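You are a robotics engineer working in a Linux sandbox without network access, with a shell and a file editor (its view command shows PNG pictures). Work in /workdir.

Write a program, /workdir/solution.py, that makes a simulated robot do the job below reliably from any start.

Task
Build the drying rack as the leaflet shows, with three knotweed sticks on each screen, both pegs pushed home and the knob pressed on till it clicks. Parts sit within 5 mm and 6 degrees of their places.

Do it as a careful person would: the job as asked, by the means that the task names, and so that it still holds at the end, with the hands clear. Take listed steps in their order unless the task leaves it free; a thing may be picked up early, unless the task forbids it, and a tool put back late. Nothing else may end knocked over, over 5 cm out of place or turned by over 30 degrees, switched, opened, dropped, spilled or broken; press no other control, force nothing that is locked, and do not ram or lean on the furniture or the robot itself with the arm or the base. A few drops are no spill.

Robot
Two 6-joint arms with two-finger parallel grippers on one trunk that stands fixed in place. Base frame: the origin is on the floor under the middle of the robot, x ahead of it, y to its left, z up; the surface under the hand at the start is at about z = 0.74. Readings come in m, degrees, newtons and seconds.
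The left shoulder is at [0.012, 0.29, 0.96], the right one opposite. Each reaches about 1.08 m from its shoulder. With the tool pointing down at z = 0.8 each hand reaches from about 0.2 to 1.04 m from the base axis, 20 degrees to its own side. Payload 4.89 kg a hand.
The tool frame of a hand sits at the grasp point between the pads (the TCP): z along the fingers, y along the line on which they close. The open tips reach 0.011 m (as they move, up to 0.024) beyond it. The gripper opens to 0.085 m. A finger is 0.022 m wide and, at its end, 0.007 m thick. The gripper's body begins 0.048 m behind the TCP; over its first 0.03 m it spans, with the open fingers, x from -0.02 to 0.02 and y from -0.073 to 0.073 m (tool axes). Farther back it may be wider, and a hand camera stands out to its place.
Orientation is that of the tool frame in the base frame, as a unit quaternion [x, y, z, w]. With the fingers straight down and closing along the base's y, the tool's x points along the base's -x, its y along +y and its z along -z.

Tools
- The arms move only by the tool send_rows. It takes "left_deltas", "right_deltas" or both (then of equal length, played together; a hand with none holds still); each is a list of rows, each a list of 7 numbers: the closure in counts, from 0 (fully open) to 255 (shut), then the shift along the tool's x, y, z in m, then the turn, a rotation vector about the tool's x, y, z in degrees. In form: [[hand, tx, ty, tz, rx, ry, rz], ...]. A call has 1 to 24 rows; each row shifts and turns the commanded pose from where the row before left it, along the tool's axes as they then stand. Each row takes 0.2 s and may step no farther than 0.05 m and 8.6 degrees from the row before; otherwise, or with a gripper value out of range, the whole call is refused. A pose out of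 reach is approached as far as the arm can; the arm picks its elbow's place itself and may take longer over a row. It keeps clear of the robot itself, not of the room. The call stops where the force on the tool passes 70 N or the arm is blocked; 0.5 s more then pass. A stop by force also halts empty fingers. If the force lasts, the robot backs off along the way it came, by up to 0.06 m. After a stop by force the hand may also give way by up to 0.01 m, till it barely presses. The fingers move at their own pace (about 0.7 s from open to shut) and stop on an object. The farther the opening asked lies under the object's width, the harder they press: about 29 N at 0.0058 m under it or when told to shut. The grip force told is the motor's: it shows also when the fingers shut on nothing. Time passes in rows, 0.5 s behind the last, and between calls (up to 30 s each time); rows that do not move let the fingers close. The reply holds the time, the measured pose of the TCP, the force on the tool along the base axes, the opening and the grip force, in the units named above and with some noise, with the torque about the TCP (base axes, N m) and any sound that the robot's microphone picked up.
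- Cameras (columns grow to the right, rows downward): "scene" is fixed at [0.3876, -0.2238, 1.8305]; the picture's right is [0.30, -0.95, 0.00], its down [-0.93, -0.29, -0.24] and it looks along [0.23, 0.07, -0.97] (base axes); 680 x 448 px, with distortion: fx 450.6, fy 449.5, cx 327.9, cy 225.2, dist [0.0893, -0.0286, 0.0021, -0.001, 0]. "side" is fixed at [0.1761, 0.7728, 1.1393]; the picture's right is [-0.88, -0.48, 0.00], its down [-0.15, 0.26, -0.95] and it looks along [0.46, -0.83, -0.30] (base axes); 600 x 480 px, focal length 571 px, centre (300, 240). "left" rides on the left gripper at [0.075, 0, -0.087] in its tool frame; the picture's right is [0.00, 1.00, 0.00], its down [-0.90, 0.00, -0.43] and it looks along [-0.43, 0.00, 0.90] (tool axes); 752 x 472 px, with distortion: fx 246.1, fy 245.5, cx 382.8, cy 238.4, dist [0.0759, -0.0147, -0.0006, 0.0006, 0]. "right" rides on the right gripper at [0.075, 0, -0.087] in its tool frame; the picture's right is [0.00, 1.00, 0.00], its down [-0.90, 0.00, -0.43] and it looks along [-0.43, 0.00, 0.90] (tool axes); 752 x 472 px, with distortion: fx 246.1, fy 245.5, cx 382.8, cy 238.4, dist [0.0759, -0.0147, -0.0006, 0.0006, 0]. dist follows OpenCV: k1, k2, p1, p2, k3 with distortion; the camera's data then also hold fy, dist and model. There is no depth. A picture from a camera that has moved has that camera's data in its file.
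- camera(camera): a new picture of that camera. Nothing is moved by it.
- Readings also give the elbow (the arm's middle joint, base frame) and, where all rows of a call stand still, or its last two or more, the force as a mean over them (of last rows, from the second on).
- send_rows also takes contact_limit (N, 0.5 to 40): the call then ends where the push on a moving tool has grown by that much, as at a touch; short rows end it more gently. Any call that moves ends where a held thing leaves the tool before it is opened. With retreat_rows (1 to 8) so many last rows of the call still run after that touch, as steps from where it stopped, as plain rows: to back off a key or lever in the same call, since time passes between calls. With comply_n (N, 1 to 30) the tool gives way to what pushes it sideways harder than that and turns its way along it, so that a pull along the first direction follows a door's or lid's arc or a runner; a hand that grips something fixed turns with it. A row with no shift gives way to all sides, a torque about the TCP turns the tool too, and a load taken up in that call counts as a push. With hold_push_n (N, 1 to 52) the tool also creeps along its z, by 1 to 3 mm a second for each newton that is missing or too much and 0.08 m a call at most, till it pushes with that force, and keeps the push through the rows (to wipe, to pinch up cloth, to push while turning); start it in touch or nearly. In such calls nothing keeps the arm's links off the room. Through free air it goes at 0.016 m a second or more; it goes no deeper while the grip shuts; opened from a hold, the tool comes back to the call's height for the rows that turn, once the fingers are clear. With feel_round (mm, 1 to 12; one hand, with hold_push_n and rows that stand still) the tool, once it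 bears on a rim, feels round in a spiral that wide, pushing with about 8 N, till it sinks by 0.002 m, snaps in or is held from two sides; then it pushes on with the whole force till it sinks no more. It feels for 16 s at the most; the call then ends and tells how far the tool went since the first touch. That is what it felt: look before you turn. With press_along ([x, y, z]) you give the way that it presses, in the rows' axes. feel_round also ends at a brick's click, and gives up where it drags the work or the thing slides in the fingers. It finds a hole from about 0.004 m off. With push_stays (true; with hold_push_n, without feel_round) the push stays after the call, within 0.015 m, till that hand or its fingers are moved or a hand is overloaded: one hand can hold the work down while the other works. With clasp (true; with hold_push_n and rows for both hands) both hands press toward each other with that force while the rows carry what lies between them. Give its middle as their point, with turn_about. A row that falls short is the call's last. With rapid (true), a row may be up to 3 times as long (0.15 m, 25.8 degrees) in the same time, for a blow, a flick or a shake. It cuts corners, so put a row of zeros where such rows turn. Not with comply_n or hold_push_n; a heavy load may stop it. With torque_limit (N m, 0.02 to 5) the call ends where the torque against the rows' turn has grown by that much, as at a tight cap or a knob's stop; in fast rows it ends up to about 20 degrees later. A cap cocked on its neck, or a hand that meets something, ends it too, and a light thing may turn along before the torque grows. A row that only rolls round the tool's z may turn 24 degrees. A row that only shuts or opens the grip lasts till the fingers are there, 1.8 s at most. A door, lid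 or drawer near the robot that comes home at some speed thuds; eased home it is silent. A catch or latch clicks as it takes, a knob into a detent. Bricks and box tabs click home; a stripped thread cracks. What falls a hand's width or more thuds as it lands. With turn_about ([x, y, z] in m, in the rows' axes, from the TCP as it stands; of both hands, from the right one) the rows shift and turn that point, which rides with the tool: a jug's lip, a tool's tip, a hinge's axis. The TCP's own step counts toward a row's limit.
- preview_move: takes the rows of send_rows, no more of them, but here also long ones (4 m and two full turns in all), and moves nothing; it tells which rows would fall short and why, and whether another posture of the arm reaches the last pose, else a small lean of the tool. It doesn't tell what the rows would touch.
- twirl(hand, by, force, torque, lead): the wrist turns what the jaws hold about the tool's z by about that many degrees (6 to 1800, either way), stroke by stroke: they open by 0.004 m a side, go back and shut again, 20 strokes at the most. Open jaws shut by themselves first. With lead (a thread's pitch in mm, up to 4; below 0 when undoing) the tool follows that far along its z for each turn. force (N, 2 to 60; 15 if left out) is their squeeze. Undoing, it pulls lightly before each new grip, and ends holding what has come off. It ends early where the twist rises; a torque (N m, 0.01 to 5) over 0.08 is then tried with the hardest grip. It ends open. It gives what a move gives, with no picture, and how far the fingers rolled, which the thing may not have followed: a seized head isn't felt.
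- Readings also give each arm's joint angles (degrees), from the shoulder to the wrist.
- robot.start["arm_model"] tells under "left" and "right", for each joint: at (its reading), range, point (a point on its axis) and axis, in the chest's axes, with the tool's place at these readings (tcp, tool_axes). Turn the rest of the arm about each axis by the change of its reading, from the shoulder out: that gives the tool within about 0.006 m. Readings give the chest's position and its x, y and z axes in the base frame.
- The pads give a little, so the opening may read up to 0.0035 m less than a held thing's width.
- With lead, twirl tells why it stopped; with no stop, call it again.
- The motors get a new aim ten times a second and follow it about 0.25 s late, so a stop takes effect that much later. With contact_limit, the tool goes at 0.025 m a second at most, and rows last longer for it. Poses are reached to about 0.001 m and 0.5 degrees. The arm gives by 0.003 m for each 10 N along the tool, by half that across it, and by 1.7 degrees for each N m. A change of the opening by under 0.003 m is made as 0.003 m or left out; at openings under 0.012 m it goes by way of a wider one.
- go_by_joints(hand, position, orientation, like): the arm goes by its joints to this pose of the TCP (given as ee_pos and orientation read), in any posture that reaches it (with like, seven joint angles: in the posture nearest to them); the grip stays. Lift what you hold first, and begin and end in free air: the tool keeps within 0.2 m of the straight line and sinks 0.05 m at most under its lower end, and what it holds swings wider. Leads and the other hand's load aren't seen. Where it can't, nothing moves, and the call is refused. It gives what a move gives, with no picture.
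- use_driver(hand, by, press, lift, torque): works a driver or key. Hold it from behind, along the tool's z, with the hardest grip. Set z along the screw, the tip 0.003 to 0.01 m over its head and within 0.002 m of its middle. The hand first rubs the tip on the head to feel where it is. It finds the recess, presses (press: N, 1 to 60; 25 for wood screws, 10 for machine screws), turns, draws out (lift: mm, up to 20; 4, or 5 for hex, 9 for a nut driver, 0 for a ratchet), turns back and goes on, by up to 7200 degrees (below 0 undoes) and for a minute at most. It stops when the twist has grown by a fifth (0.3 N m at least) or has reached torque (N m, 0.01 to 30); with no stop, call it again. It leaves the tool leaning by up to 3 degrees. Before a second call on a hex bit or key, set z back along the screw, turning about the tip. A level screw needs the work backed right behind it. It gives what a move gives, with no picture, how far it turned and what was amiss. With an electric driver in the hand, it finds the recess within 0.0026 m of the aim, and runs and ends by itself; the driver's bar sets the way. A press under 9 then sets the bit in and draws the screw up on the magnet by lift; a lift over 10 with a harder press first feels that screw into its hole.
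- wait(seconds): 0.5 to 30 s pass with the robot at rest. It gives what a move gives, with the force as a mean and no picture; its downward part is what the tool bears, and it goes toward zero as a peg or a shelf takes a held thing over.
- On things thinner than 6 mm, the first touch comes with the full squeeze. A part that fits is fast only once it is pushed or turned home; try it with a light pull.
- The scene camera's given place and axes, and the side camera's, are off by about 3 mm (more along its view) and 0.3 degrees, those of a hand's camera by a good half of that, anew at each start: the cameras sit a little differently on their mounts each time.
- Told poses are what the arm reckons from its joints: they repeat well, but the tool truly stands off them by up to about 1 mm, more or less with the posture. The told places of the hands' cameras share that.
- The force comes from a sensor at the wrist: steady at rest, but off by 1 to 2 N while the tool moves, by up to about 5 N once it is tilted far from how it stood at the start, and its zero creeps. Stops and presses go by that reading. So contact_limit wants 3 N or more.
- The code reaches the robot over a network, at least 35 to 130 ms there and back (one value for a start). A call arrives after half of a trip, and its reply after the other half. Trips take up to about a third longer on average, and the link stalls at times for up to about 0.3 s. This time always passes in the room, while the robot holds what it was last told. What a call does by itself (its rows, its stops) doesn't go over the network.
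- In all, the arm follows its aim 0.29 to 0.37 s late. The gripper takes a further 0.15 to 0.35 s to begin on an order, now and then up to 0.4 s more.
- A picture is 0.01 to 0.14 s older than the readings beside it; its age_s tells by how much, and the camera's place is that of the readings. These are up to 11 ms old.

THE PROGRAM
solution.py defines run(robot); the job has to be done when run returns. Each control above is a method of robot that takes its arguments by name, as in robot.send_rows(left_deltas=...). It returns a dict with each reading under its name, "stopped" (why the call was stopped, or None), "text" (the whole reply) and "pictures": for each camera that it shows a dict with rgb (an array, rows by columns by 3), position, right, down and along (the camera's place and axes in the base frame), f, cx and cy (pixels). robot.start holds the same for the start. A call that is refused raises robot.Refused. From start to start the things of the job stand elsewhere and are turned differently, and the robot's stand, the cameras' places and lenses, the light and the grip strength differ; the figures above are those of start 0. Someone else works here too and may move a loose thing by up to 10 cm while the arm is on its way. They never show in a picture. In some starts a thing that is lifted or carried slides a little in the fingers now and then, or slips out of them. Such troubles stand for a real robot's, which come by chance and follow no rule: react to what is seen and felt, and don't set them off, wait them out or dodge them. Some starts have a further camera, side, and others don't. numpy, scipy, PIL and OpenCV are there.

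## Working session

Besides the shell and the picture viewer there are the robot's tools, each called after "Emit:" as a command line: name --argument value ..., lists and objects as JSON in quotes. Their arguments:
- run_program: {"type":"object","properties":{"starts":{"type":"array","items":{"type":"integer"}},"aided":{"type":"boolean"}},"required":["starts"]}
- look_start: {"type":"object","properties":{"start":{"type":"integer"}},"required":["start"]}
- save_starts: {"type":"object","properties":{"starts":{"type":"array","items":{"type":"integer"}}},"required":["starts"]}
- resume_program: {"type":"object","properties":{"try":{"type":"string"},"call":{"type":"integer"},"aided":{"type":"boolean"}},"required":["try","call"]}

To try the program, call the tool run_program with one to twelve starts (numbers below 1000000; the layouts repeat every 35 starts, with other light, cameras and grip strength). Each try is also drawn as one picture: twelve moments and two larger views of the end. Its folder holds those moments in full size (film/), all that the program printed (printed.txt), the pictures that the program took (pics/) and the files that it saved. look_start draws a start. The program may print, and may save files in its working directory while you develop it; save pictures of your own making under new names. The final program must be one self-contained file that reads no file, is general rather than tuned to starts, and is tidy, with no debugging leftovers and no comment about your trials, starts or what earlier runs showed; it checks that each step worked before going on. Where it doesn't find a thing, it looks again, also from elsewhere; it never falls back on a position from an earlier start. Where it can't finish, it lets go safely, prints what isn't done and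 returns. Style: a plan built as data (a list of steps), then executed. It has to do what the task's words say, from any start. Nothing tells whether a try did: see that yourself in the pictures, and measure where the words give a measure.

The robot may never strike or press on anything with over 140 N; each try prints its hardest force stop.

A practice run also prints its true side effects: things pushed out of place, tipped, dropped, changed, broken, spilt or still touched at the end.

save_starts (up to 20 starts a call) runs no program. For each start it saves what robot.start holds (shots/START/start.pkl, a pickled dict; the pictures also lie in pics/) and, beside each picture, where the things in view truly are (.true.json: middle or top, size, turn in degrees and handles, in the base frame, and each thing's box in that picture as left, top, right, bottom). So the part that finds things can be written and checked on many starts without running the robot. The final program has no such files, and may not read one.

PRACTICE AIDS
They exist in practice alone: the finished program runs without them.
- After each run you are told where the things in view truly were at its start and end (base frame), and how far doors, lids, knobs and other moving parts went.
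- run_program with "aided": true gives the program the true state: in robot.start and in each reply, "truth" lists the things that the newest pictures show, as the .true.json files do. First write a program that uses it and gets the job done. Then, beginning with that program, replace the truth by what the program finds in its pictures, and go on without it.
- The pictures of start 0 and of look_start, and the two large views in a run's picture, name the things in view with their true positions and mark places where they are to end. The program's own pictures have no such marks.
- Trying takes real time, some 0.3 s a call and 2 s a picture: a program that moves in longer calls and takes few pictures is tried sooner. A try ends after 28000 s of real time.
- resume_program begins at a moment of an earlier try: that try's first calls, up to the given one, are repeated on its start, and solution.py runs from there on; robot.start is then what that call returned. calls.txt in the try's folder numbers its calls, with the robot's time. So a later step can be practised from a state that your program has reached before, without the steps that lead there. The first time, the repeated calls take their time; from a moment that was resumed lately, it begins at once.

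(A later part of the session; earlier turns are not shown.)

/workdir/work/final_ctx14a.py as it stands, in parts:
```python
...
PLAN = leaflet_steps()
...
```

```bash
cd /workdir; cat work/build.py; grep -n -i "start [0-9]\|trial\|earlier run\|tried\|debug\|TODO\|practice" solution.py; cat src/f_plan.py
```

```text
import sys,glob,json,re
final='final' in sys.argv
out=''
for f in sorted(glob.glob('/workdir/src/*.py')):
    if final and 'z_dev' in f: continue
    s=open(f).read()
    if final: s=''.join(l for l in s.splitlines(True) if not l.rstrip().endswith('# dev'))
    out+=s
compile(out,'solution.py','exec')
open('/workdir/solution.py','w').write(out)
json.dump(dict(a.split('=',1) for a in sys.argv[1:] if '=' in a),open('/workdir/work/dev.json','w'))
print('built',len(out.splitlines()),'lines', 'final' if final else 'dev')
618:    """A way to lie. The template matches `poses[0]` over `turns`; all poses are then tried there.
1221:    tried:   the ways in which it has been taken from where it lies
1230:    tried: list = field(default_factory=list)
1271:            self.tried, self.done, self.misfit = [], set(), False
1498:    A group of grasps that has been tried twice goes to the back of the queue.
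1502:    tried = [earlier for thing in things for earlier in thing.tried]
1503:    repeats = [sum(earlier.grasp in group for earlier in tried) for group in handling.grasps]
1504:    habits = Counter((earlier.arm, earlier.spin) for earlier in tried)
1726:        if len(found) > len(thing.tried):
2092:            thing.tried.clear()
2124:        if all(len(thing.tried) >= 4 for thing in things) and len(things[0].tried) == 4:
2126:        groups = ([thing for thing in things if len(thing.tried) == count] for count in range(2 * ATTEMPTS))
2139:        thing.tried.append(choice)


# ---------------------------------------------------------------------------
# The plan: how each kind of part is held, and the steps of the leaflet
# ---------------------------------------------------------------------------

SAME = (np.eye(4),)
EITHER_WAY = (np.eye(4), HALF_TURN)


@dataclass(frozen=True, eq=False)
class Grasp:
    """From above, with the fingertips at `tips` in the part's frame, and `width` between the pads, in millimetres.

    The hand's camera points to `camera`; the hand leans that way by `lean`, and then goes on by `depth`.
    For a part that lies on its side, "above" is rolled about the part's x by `roll`.
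    """
    tips: tuple
    camera: float
    lean: float
    width: float
    depth: float = 0.0
    roll: float = 0.0

    @cached_property
    def hold(self):
        """The tool's pose in the part's frame."""
        direction = turn(X, self.roll) @ turn(Z, self.camera) @ turn(Y, self.lean) @ turn(X, 180)
        return shift(*self.tips) @ direction @ shift(z=self.depth - tip_depth(self.width))


def corner(lean):
    """How far a leaning pad's corner hangs below the middle of its tip."""
    return 11 * abs(np.sin(np.radians(lean)))


@dataclass(frozen=True, eq=False)
class Handling:
    """Lengths in millimetres. All lists have their likeliest entry first.

    slack:   how much wider than the part the fingers may come to it
    release: how much wider they open to let go
    grasps:  groups of equally good grasps; the last ones are for a part that has fallen over or into a corner
    spins:   turns that leave the part looking the same, to choose from when taking it
    play:    how far it may stand off its place in the rack, along and about its own axes
    passes:  pairs of grasps by which two hands right it when it lies upside down or has toppled
    askew:   the degrees by which it may sit askew between the pads
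    """
    slack: tuple
    release: float
    grasps: list
    spins: tuple
    play: tuple
    passes: tuple = ()
    askew: float = 0.3


SIGNS = (1, -1)
HANDLING = {
    side_kind: Handling(
        (22, 12), 14,
        [[Grasp((0, 0, 145 + corner(lean)), 90 * way, lean * way * side, 10) for way in SIGNS for side in SIGNS[:1 + (lean > 0)]]
         for lean in (0, 12, 24)]
        + [[Grasp((face * (corner(90 - lean) - bite), 0, 151), 90 - 90 * way, lean * way * face, 24) for way in SIGNS for face in SIGNS]
           for leans in ((55, 45, 65), (78, 90)) for bite in (8, 3.5) for lean in leans],
        SAME, (0.5, 0.5, 0.3, 0.15, 0.4, 0.3),
        tuple((Grasp((face * (corner(90 - lean) - bite), 0, -13), 90 - 90 * way, lean * way * face, 60), Grasp((0, 0, 145), camera, 0, 10))
              for bite in (8, 3.5) for lean in (90, 105, 75) for way in SIGNS for face in SIGNS for camera in (90, -90))),
    screen_kind: Handling(
        (16, 6), 9,
        [[Grasp((0, -63 - corner(90 - lean), 3 + corner(lean)), camera, lean, 16)]
         for camera, lean in ((90, -30), (90, -18), (-90, 15), (90, -4), (-90, 3), (-90, 30))],
        SAME, (1, 1, 0.3, 0.2, 0.2, 0.6),
        tuple((Grasp((0, -63 - corner(90 - lean), 20 - corner(lean)), -90, lean, 16, roll=180),
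               Grasp((58.5 * end, -58.35, 14.5), 90 + 90 * end, -45, 5.5)) for lean in (-45, -30, -10, 15) for end in SIGNS)),
    stick_kind: Handling(
        (14, 8, 4), 4,
        [[Grasp((along, 0, -depth - 0.3 * corner(lean)), 0, lean, 16)] for depth in (4, 2.5)
         for along, lean in ((15, 0), (2, 0), (36, 0), (-20, 0), (12, -12), (0, 15), (12, -25), (0, 28))],
        tuple(turn(X, roll) @ end for roll in (0, 8, -8) for end in EITHER_WAY), (2, 0.7, 0.5, 0.1, 0.5, 0.5)),
    rail_kind: Handling(
        (16, 8), 10,
        [[Grasp((along, 0, height + corner(lean)), 0, lean, 44)]
         for places in ((0, 25, -25), (45, -45, 62, -62, 80, -80))
         for lean, height in ((0, 2.5), (0, 6), (15, 2.5), (-15, 2.5)) for along in places],
        EITHER_WAY, (1.5, 0.8, 0.3, 0.2, 0.2, 0.5),
        tuple((Grasp((along, 0, 10 - corner(lean)), camera, lean, 44, roll=180),
               Grasp((along - np.copysign(52, along), 0, 2 + corner(35)), camera, -35, 44))
              for lean in (-35, -20, 0) for along in (26, -26, 60, -60) for camera in (0, 180))),
    peg_kind: Handling(
        (15, 7), 8,
        [[Grasp((along, 0, height + corner(lean)), camera, lean, 13)] for height in (-1.7, 9) for camera, lean in (
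            (180, 10), (180, 0), (180, -12), (180, 25), (0, 0), (0, 15), (0, -15), (180, -25), (0, 28), (0, -28))
         for along in (-8, -3)]
        + [[Grasp((along, 2.4 * face, height), 90 * way, lean * way * face, width) for way in SIGNS for face in SIGNS]
           for along, height, lean, width in ((-7.6, 7.5, 45, 15.2), (5.5, 4, 135, 41.4))]
        + [[Grasp((-7.6, 0, 5.5), 90 + 90 * way, lean * way * end, 13) for way in SIGNS for end in SIGNS] for lean in (42, 56)]
        + [[Grasp((-7.6, face * (4.5 - corner(lean)), 4.9), 90 + 90 * way, lean * way, 17.5, roll=90 * face)
            for way in SIGNS for face in SIGNS] for lean in (0, 20, -20, 38, -38)],
        SAME, (1, 0.5, 0.3, 1, 1, 2)),
    knob_kind: Handling(
        (16, 7), 10,
        [[Grasp((0, 0, 18), 0, lean, 27.6, depth)]
         for depth in (6, 0) for lean in (15, 0, -15, -82, -68, -52, 48, -96, -38, 36, 60, -135)],
        tuple(turn(Z, angle) for angle in (180, 0, 168, 192, 90, -90, 45, -45, 135, -135)), (0.5, 0.5, 1, 1, 1, 0.1), askew=4),
}


@dataclass(frozen=True, eq=False)
class Step:
    """An action on the part `name`, whose `place` is given in the rack's frame; the `hosts` take that part.

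    way_in:  offsets from its seat through which the part comes; it is looked at in the first two
    seats:   offsets from its place at which it may be let go, best first
    way_out: how far the hand then backs off, in millimetres
    push:    the newtons with which it may be pushed in
    short:   the millimetres by which it may stop short of its seat
    leeway:  how far from its place it may be seen afterwards, along and about its own axes
    hole:    the dark opening that takes it, if that shows on the way in
    blends:  whether it blends with what is behind it at the second offset, so that only the first look counts
    """
    action: str
    name: str
    kind: Kind
    place: np.ndarray
    hosts: tuple = ()
    way_in: tuple = ()
    seats: tuple = SAME
    way_out: float = 45
    push: float = 6
    short: float = 3
    leeway: tuple = (3.5, 3.5, 3.5, 4, 4, 4)
    hole: Shape | None = None
    blends: bool = False

    def __str__(self):
        return f"{self.action} the {self.name}"


STICK_SEATS = tuple(shift(0, aside, drop) @ turn(X, roll) @ end for drop, aside, roll in (
    (1.5, 0, 0), (3.5, 0, 0), (3, 0, 12), (3, 0, -12), (5, 0, 0), (5, 0, 13), (5, 0, -13), (5.5, 3, 0), (5.5, -3, 0),
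    (8, 3, 0), (8, -3, 0), (8, 0, 14), (8, 0, -14)) for end in EITHER_WAY)
STICK_ON_RIM = tuple(shift(3.4 * end, 0, 4) @ turn(Y, -4.7 * end) for end in SIGNS)
END_WALL = 22.9
BASE_HOLDS = [Grasp((end * (95 - END_WALL / 2), along, corner(lean) - 4.5), camera, lean, END_WALL).hold
              for lean in (0, 10, -10) for along in (0, 14, -14) for end in SIGNS for camera in (90, -90)]
KNOB_SEATS = tuple(turn(Z, side * angle) for angle in (90, 65, 115, 40, 140, 15, 165) for side in (1, -1))


def leaflet_steps():
    """The rack's frame: origin on top of the base, x along it, front towards -y."""
    ends = {"first": np.eye(4), "second": HALF_TURN}
    sides = tuple(f"{end} side" for end in ends)
    steps = [Step("make room round", "base", base_kind, np.eye(4), ("base",))]
    steps += [Step("fit", f"{end} side", side_kind, T @ shift(-SLOT_X), ("base",), (shift(z=55), shift(z=30)))
              for end, T in ends.items()]
    for level, height in zip(("bottom", "middle", "top"), RUNNER_TOPS):
        screen = Step("fit", f"{level} screen", screen_kind, shift(0, 0.6, height), sides,
                      (shift(0, -140, 8), shift(0, -118, 6), shift(0, -3, 4)), (shift(z=0.5),), short=7)
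        steps.append(screen)
        for notch, y in (("front", -NOTCH_PITCH), ("middle", 0), ("back", NOTCH_PITCH)):
            steps.append(Step("fit", f"{notch} stick of the {screen.name}", stick_kind, screen.place @ shift(0, y, 12),
                              (screen.name,), (shift(z=155 - height), shift(z=20)), STICK_SEATS, max(45, 135 - height),
                              leeway=(3.5, 3, 2.5, 4, 2.5, 4)))
    steps.append(Step("fit", "rail", rail_kind, shift(z=SIDE_HEIGHT), sides, (shift(z=60), shift(z=36)), EITHER_WAY))
    for end, T in ends.items():
        home, side = T @ shift(-SLOT_X - 5, 0, SIDE_HEIGHT + 15.9), (f"{end} side",)
        steps.append(Step("fit", f"{end} peg", peg_kind, home @ shift(x=-10), side, (shift(-23, 0, 12), shift(-22, 0, 0.5)),
                          (shift(z=0.9),), push=3.5, leeway=(9, 3, 3, 8, 8, 12), blends=True))
        steps.append(Step("push home", f"{end} peg", peg_kind, home, side))
    knob = "knob", knob_kind, shift(z=SIDE_HEIGHT + 12), ("rail",)
    steps.append(Step("fit", *knob, (shift(z=35), shift(z=15)), KNOB_SEATS, push=4, short=6.5,
                      leeway=(3, 3, 9, 10, 10, 10), hole=RAIL_HOLE))
    return steps + [Step("press on", *knob)]


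PLAN = leaflet_steps()
```

```bash
cd /workdir; grep -v "# dev$" src/j_job.py
```

```text
# ---------------------------------------------------------------------------
# Carrying out the plan
# ---------------------------------------------------------------------------

SQUEEZE = 6.5
ATTEMPTS = 10
PULL = 12
CLOSE_CALL = 0.6
NUDGES = ((0, 0), (0, 0), (1.5, 0), (-1.5, 0), (0, 1.5), (0, -1.5), (3, 0), (-3, 0))
HEAD_AND_TENON = 25.2
KNOB_TOP = 27.4
PRESS_FORCES = (25, 40, 50)


class Job(Scout):
    def __init__(self, robot):
        super().__init__(robot)
        self.refused = robot.Refused
        self.carrying = None
        self.setbacks = Counter()
        self.actions = {"make room round": self.make_room, "fit": self.fit,
                        "push home": self.push_home, "press on": self.press_on}

    def undone(self, plan):
        built = self.world.built()
        return [step for step in plan if step.name not in built or step.action not in built[step.name].done]

    def carry_out(self, plan):
        """Always works on the first step that is not done, so one that comes undone is done again."""
        while self.undone(plan):
            step = self.undone(plan)[0]
            try:
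                self.catch_up(step)
                self.actions[step.action](step)
            except (Setback, self.refused) as setback:
                print(f"{step}: {setback}")
                self.setbacks[step] += 1
                self.stale |= self.setbacks[step] % 3 == 0
                self.safely(self.back_off)
                if self.setbacks[step] == ATTEMPTS:
                    return

    def safely(self, action, *arguments):
        try:
            action(*arguments)
        except (Setback, self.refused) as setback:
            print(setback)

    def finish(self):
        self.put_back()
        for arm in self.arms:
            self.safely(self.park, arm)

    def catch_up(self, step):
        """Looks round till nothing is missing; a small part that stays hidden may wait till its turn."""
        self.put_back()
        wanted = step.action == "fit" and not self.world.loose(step.kind)
        for _ in STATION_CHANGES if self.stale or wanted else ():
            self.survey()
            if not self.missing(NEEDED):
                break
        if "base" not in self.world.built() or step.action == "fit" and not self.world.loose(step.kind):
            raise Setback(f"no {step.kind.name if self.world.built() else 'base'} was found")

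    def back_off(self):
        """Withdraws a hand that has stopped at its work, and gives up a part that has left its fingers."""
        for arm in self.arms:
            if arm.load and not arm.holds():
                self.lose(arm.load)
                arm.load = self.carrying = None
            if arm.load:
                arm.move(*arm.way_back, contact_limit=PULL)
            elif arm.depth:
                arm.move(arm.T @ shift(z=-arm.depth))
            arm.way_back, arm.depth = [], 0

    # Taking a part and setting it down

    def make_room(self, step):
        """Sees that the base is within reach, and lays elsewhere the parts that would be hard to take once the rack stands."""
        if self.setbacks[step] < ATTEMPTS / 2 and not can_build(self.world, self.arms, self.world.target(step)):
            self.slide_base(step)
        bare, finished = self.world.foreseen([]), self.world.foreseen(PLAN)
        for kind, last in {later.kind: later for later in PLAN if later.action == "fit"}.items():
            for thing in self.world.loose(kind) if kind is not side_kind else ():
                if hemmed_in(finished, self.arms, thing):
                    self.inspect(thing)
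                    if hemmed_in(finished, self.arms, thing) and not hemmed_in(bare, self.arms, thing):
                        self.relay(last, thing)
        self.world.built()[step.name].done.add(step.action)

    def slide_base(self, step):
        """Grips the base's end, with one fingertip in an empty slot, and draws it over the table."""
        base, arm, goal = self.come_to(step, BASE_HOLDS, END_WALL + 4.5)
        slide = choose_slide(self.world, self.arms, arm, inv(base.T) @ goal)
        wanted = slide @ base.T
        arm.advance(goal)
        arm.grip(END_WALL - SQUEEZE)
        if abs(arm.opening - END_WALL) < 3.5:
            arm.move(slide @ goal, contact_limit=PULL)
            self.world.move_rack(level(arm.T @ inv(goal) @ base.T))
        arm.grip(END_WALL + 4.5)
        self.back_off()
        self.sight_rack(arm.look(), step.hosts)
        if apart(base.T, wanted)[0] > 8:
            raise Setback("the base has not come along")

    def relay(self, step, thing):
        choice = not thing.overturned and choose_relay(self.world, self.arms, step, thing)
        if choice:
            self.take(choice)
        elif thing.overturned or thing.toppled:
            choice = self.turn_over(step, thing)
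        if choice:
            self.set_in(choice)
            thing.tried.clear()
            self.sight_loose(thing, [choice.arm.look()])

    def turn_over(self, step, thing):
        """One hand takes a part that lies the wrong way up and passes it to the other; gives the way to lay it down."""
        giving, taking, meeting = choose_turnover(self.world, self.arms, step, thing)
        giver, taker = giving.arm, taking.arm
        self.take(giving)
        self.withdraw(giver, lifted(thing, giver.T))
        self.sight_load(giver, giver.look(), 1.2)
        self.travel(giver, meeting @ inv(giver.in_hand))
        self.sight_load(giver, giver.look(), 0.5)
        taker.grip(taking.opening)
        self.go(taker, taking.taking @ shift(z=-HOVER))
        self.seize(taking)
        taking.origin, taker.depth = Thing(thing.kind, self.world.target(taking.step) @ taking.seat), 0
        self.let_go(giving, HOVER)
        return taking

    def fit(self, step):
        """A part that has dropped into its place only needs to be checked."""
        for thing in self.world.loose(step.kind):
            if thing.fills(self.world.target(step)) and not thing.misfit:
                return self.check(step, thing, self.face(thing))
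        choice = self.take(self.pick(step))
        self.set_in(choice)
        return self.check(step, choice.thing, choice.arm)

    def pick(self, step):
        """A way to do the step: with a part that lies on something, else with one that has given least trouble."""
        things = self.world.loose(step.kind)
        things = [thing for thing in things if thing.raised or self.world.in_rack(thing)] or things
        if all(len(thing.tried) >= 4 for thing in things) and len(things[0].tried) == 4:
            self.relay(step, things[0])
        groups = ([thing for thing in things if len(thing.tried) == count] for count in range(2 * ATTEMPTS))
        choice = next(filter(None, (choose(self.world, self.arms, step, group) for group in groups if group)), None)
        for thing, remedy in itertools.product(things[:3], (self.inspect, partial(self.relay, step))):
            if choice is None:
                remedy(thing)
                choice = choose(self.world, self.arms, step, [thing])
        if choice is None:
            self.stale = True
            raise Setback(f"no {step.kind.name} can be taken and set in")
        return choice

    def take(self, choice):
        thing, arm = choice.thing, choice.arm
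        thing.tried.append(choice)
        arm.grip(choice.opening)
        views = []
        for _ in range(2):
            self.travel(arm, choice.taking @ shift(z=-HOVER))
            views.append(arm.look())
            self.sight_loose(thing, views)
            if thing.raised and len(views) == 1:
                self.travel(arm, vantage(self.world, arm, thing))
                views.append(arm.look())
                self.sight_loose(thing, views)
            if pick_room(self.world, thing, arm, choice.taking, choice.opening) < NO_ROOM:
                raise Setback(f"the fingers have no room at the {thing.kind.name}")
            if max(apart(arm.T, choice.taking @ shift(z=-HOVER))) < 5:
                break
        self.seize(choice)
        return choice

    def seize(self, choice):
        thing, arm, width = choice.thing, choice.arm, choice.grasp.width
        arm.advance(choice.taking)
        arm.grip(width - SQUEEZE)
        if abs(arm.opening - width) > 3.5:
            arm.grip(choice.opening)
            raise Setback(f"the {thing.kind.name} was not gripped")
        arm.load, arm.in_hand, arm.held_at = thing, inv(choice.grasp.hold), arm.opening
        choice.origin, thing.misfit = Thing(thing.kind, arm.T @ arm.in_hand), False
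        self.carrying = choice

    def set_in(self, choice):
        """Brings the part to its seat, trying a little aside where it is blocked, and lets it go."""
        step, arm, world = choice.step, choice.arm, self.world
        rest = rest_of(choice.way(world)[1:], arm.T) if arm.depth else []
        if not (rest and self.seat(choice, rest)):
            if arm.depth and not arm.way_back:
                self.withdraw(arm, *way_off(world, step, arm))
                self.sight_load(arm, arm.look(), 1.2)
                choice.seat = best_seat(world, choice)
            for nudge in NUDGES:
                self.line_up(choice)
                poses = aside(choice.way(world)[1:], *nudge)
                if not arm.move(poses[0], contact_limit=step.push) and self.seat(choice, poses):
                    break
            else:
                self.stale = True
                raise Setback(f"the {step.kind.name} does not go in")
        self.let_go(choice, step.way_out)

    def withdraw(self, arm, *poses):
        arm.move(*poses)
        arm.way_back, arm.depth = [], 0

    def line_up(self, choice):
        """Brings the part right before its place, looking at both; from afar again if either turns out to have shifted."""
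        step, arm, world = choice.step, choice.arm, self.world
        near = bool(arm.way_back) and not step.blends
        for _ in range(6):
            outer, inner, *_ = choice.way(world)
            if near:
                poses, limit = [*arm.way_back[:-2], inner], PULL if arm.way_back else step.push
                arm.way_back, arm.depth = [outer], step.way_out
                if arm.move(*poses, contact_limit=limit) and apart(arm.T, inner)[0] > 2.5:
                    raise Setback(f"the {step.kind.name} has met something")
            else:
                self.withdraw(arm, *arm.way_back)
                self.travel(arm, outer)
            view = arm.look()
            self.sight_load(arm, view, 0.5)
            if step.hosts:
                self.sight_rack(view, step.hosts)
            if step.hole:
                self.sight_hole(view, step)
            choice.seat = best_seat(world, choice)
            on_way = bool(rest_of(choice.way(world), arm.T))
            if on_way and (near or step.blends):
                return
            near = on_way
        raise Setback(f"the {step.kind.name} cannot be lined up")

    def seat(self, choice, poses):
        """Moves gently through the poses, slowest where the part enters; tells whether it got to the last."""
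        step, arm = choice.step, choice.arm
        mouth = between(poses[0], poses[1], min(1, 14 / max(apart(*poses[:2])[0], 1)))
        arm.move(*swept(poses[0], mouth, stride=2.1)[1:], *poses[1:], contact_limit=step.push)
        short = apart(arm.T, poses[-1])[0]
        outer, inner, *further, _ = choice.way(self.world)
        arm.way_back = [*(T for T in further[::-1] if apart(T, poses[-1])[0] > short), inner, outer]
        arm.depth = step.way_out
        return short < step.short

    def let_go(self, choice, way_out):
        arm = choice.arm
        choice.thing.T, arm.load = arm.T @ arm.in_hand, None
        if self.carrying.arm is arm:
            self.carrying = None
        arm.grip(choice.grasp.width + HANDLING[choice.thing.kind].release)
        self.withdraw(arm, arm.T @ shift(z=-way_out))

    def put_back(self):
        """Frees the hand of a part that cannot be used now; as a last resort it is set straight down on whatever is there."""
        for release in (self.lay_aside, self.lay_aside, self.set_down):
            if self.carrying:
                self.safely(release, self.carrying)
                self.safely(self.back_off)

    def lay_aside(self, choice):
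        self.set_in(choose_return(self.world, choice))

    def set_down(self, choice):
        arm = choice.arm
        arm.move(pose((0, 0, TABLE_Z - arm.T[2, 3])) @ arm.T, contact_limit=4)
        self.let_go(choice, HOVER)
        self.lose(choice.thing)

    def check(self, step, thing, arm):
        """Looks whether the part is in its place, in doubt also from a second side; only then is the step done."""
        base, views = self.world.built()["base"], []
        for last in (False, True):
            before, view = base.T, arm.look()
            self.sight_rack(view, step.hosts)
            for earlier in views:
                earlier.T = base.T @ inv(before) @ earlier.T
            views.append(view)
            thing.T = target = self.world.target(step)
            mishaps = (HALF_TURN,) if step.kind is side_kind else STICK_ON_RIM if step.kind is stick_kind and last else ()
            result = likeliest(self.refit(thing, views, share * np.array(step.leeway), target, target @ offset)
                               for offset in SAME + mishaps for share in (0.4, 1.2))
            error = twist_between(target, result.T) / np.repeat([MM, np.radians(1)], 3)
            if result.believed and (np.abs(error) / step.leeway).max() < (1 if last else CLOSE_CALL):
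                thing.name, thing.place = step.name, step.place
                thing.done.add(step.action)
                return
            if not last:
                self.travel(arm, vantage(self.world, arm, thing))
        thing.T = result.T
        thing.come_loose()
        if not result.believed:
            self.lose(thing)
        raise Setback(f"the {step.kind.name} is not in its place")

    # Making parts fast

    def come_to(self, step, holds, opening):
        """Brings an empty hand to the first possible of the `holds`, given in the frame of the step's place."""
        thing = self.world.built()[step.name]
        arm, hold = choose_approach(self.world, self.arms, self.world.target(step), holds, opening, thing)
        arm.grip(opening)
        self.travel(arm, self.world.target(step) @ hold @ shift(z=-HOVER))
        self.sight_rack(arm.look(), step.hosts)
        return thing, arm, self.world.target(step) @ hold

    def push_home(self, step):
        """Pinches the peg's head against the tenon, so that the push does not rack the sides."""
        holds = [Grasp((-2.6, 0, 5.3 + 0.36 * corner(lean)), side, lean, HEAD_AND_TENON).hold
                 for lean in (0, 12, -12, 24, -24) for side in (90, -90)]
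        peg, arm, goal = self.come_to(step, holds, 74)
        arm.advance(goal)
        arm.grip(HEAD_AND_TENON - SQUEEZE)
        pinched = arm.opening
        arm.grip(50)
        self.back_off()
        if abs(pinched - HEAD_AND_TENON) > 1.5:
            if self.setbacks[step] % 2 or pinched < HEAD_AND_TENON:
                peg.come_loose()
            raise Setback("the peg has not gone home")
        self.check(step, peg, arm)

    def press_on(self, step):
        """Presses the knob with the shut fingertips, harder each time, till it clicks."""
        holds = [Grasp((0, 0, KNOB_TOP + corner(lean)), side, lean, 0).hold
                 for lean in (0, 12, -12) for side in (90, -90, 45, -45, 135, -135, 0, 180)]
        knob, arm, goal = self.come_to(step, holds, 0)
        arm.depth = HOVER
        arm.move(goal @ shift(z=-15), goal @ shift(z=2), contact_limit=5)
        for force in PRESS_FORCES:
            arm.send([np.zeros(6)] * 12, hold_push_n=force)
            clicked = any(either.clicks for either in self.arms)
            if clicked:
                break
        self.back_off()
        arm.move(goal @ shift(z=-HOVER))
        arm.grip(50)
        if not clicked:
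            raise Setback("the knob has not clicked")
        self.check(step, knob, arm)


def run(robot):
    job = Job(robot)
    job.carry_out(PLAN)
    job.finish()
    undone = job.undone(PLAN)
    print("Not done: " + "; ".join(map(str, undone)) if undone else "The drying rack is built.")
```

```bash
cd /workdir; python - <<'EOF'
p='/workdir/src/a_geo.py'
s=open(p).read()
doc='''"""Builds the drying rack: two sides, three screens with three sticks each, the rail, two pegs and the knob.

The parts are found by fitting their shapes to the hand cameras' pictures. PLAN lists the leaflet's steps as data;
for each one the program chooses an arm, a grasp and a free way, and checks the result before it goes on.
"""
'''
assert s.startswith('import copy')
open(p,'w').write(doc+s)
EOF
rm -rf src_ctx14a; cp -r src src_ctx14a; python work/build.py final; cp solution.py work/final_ctx14a.py; python -c "import solution; print(len(solution.PLAN))"
```

```text
built 2336 lines final
22
```

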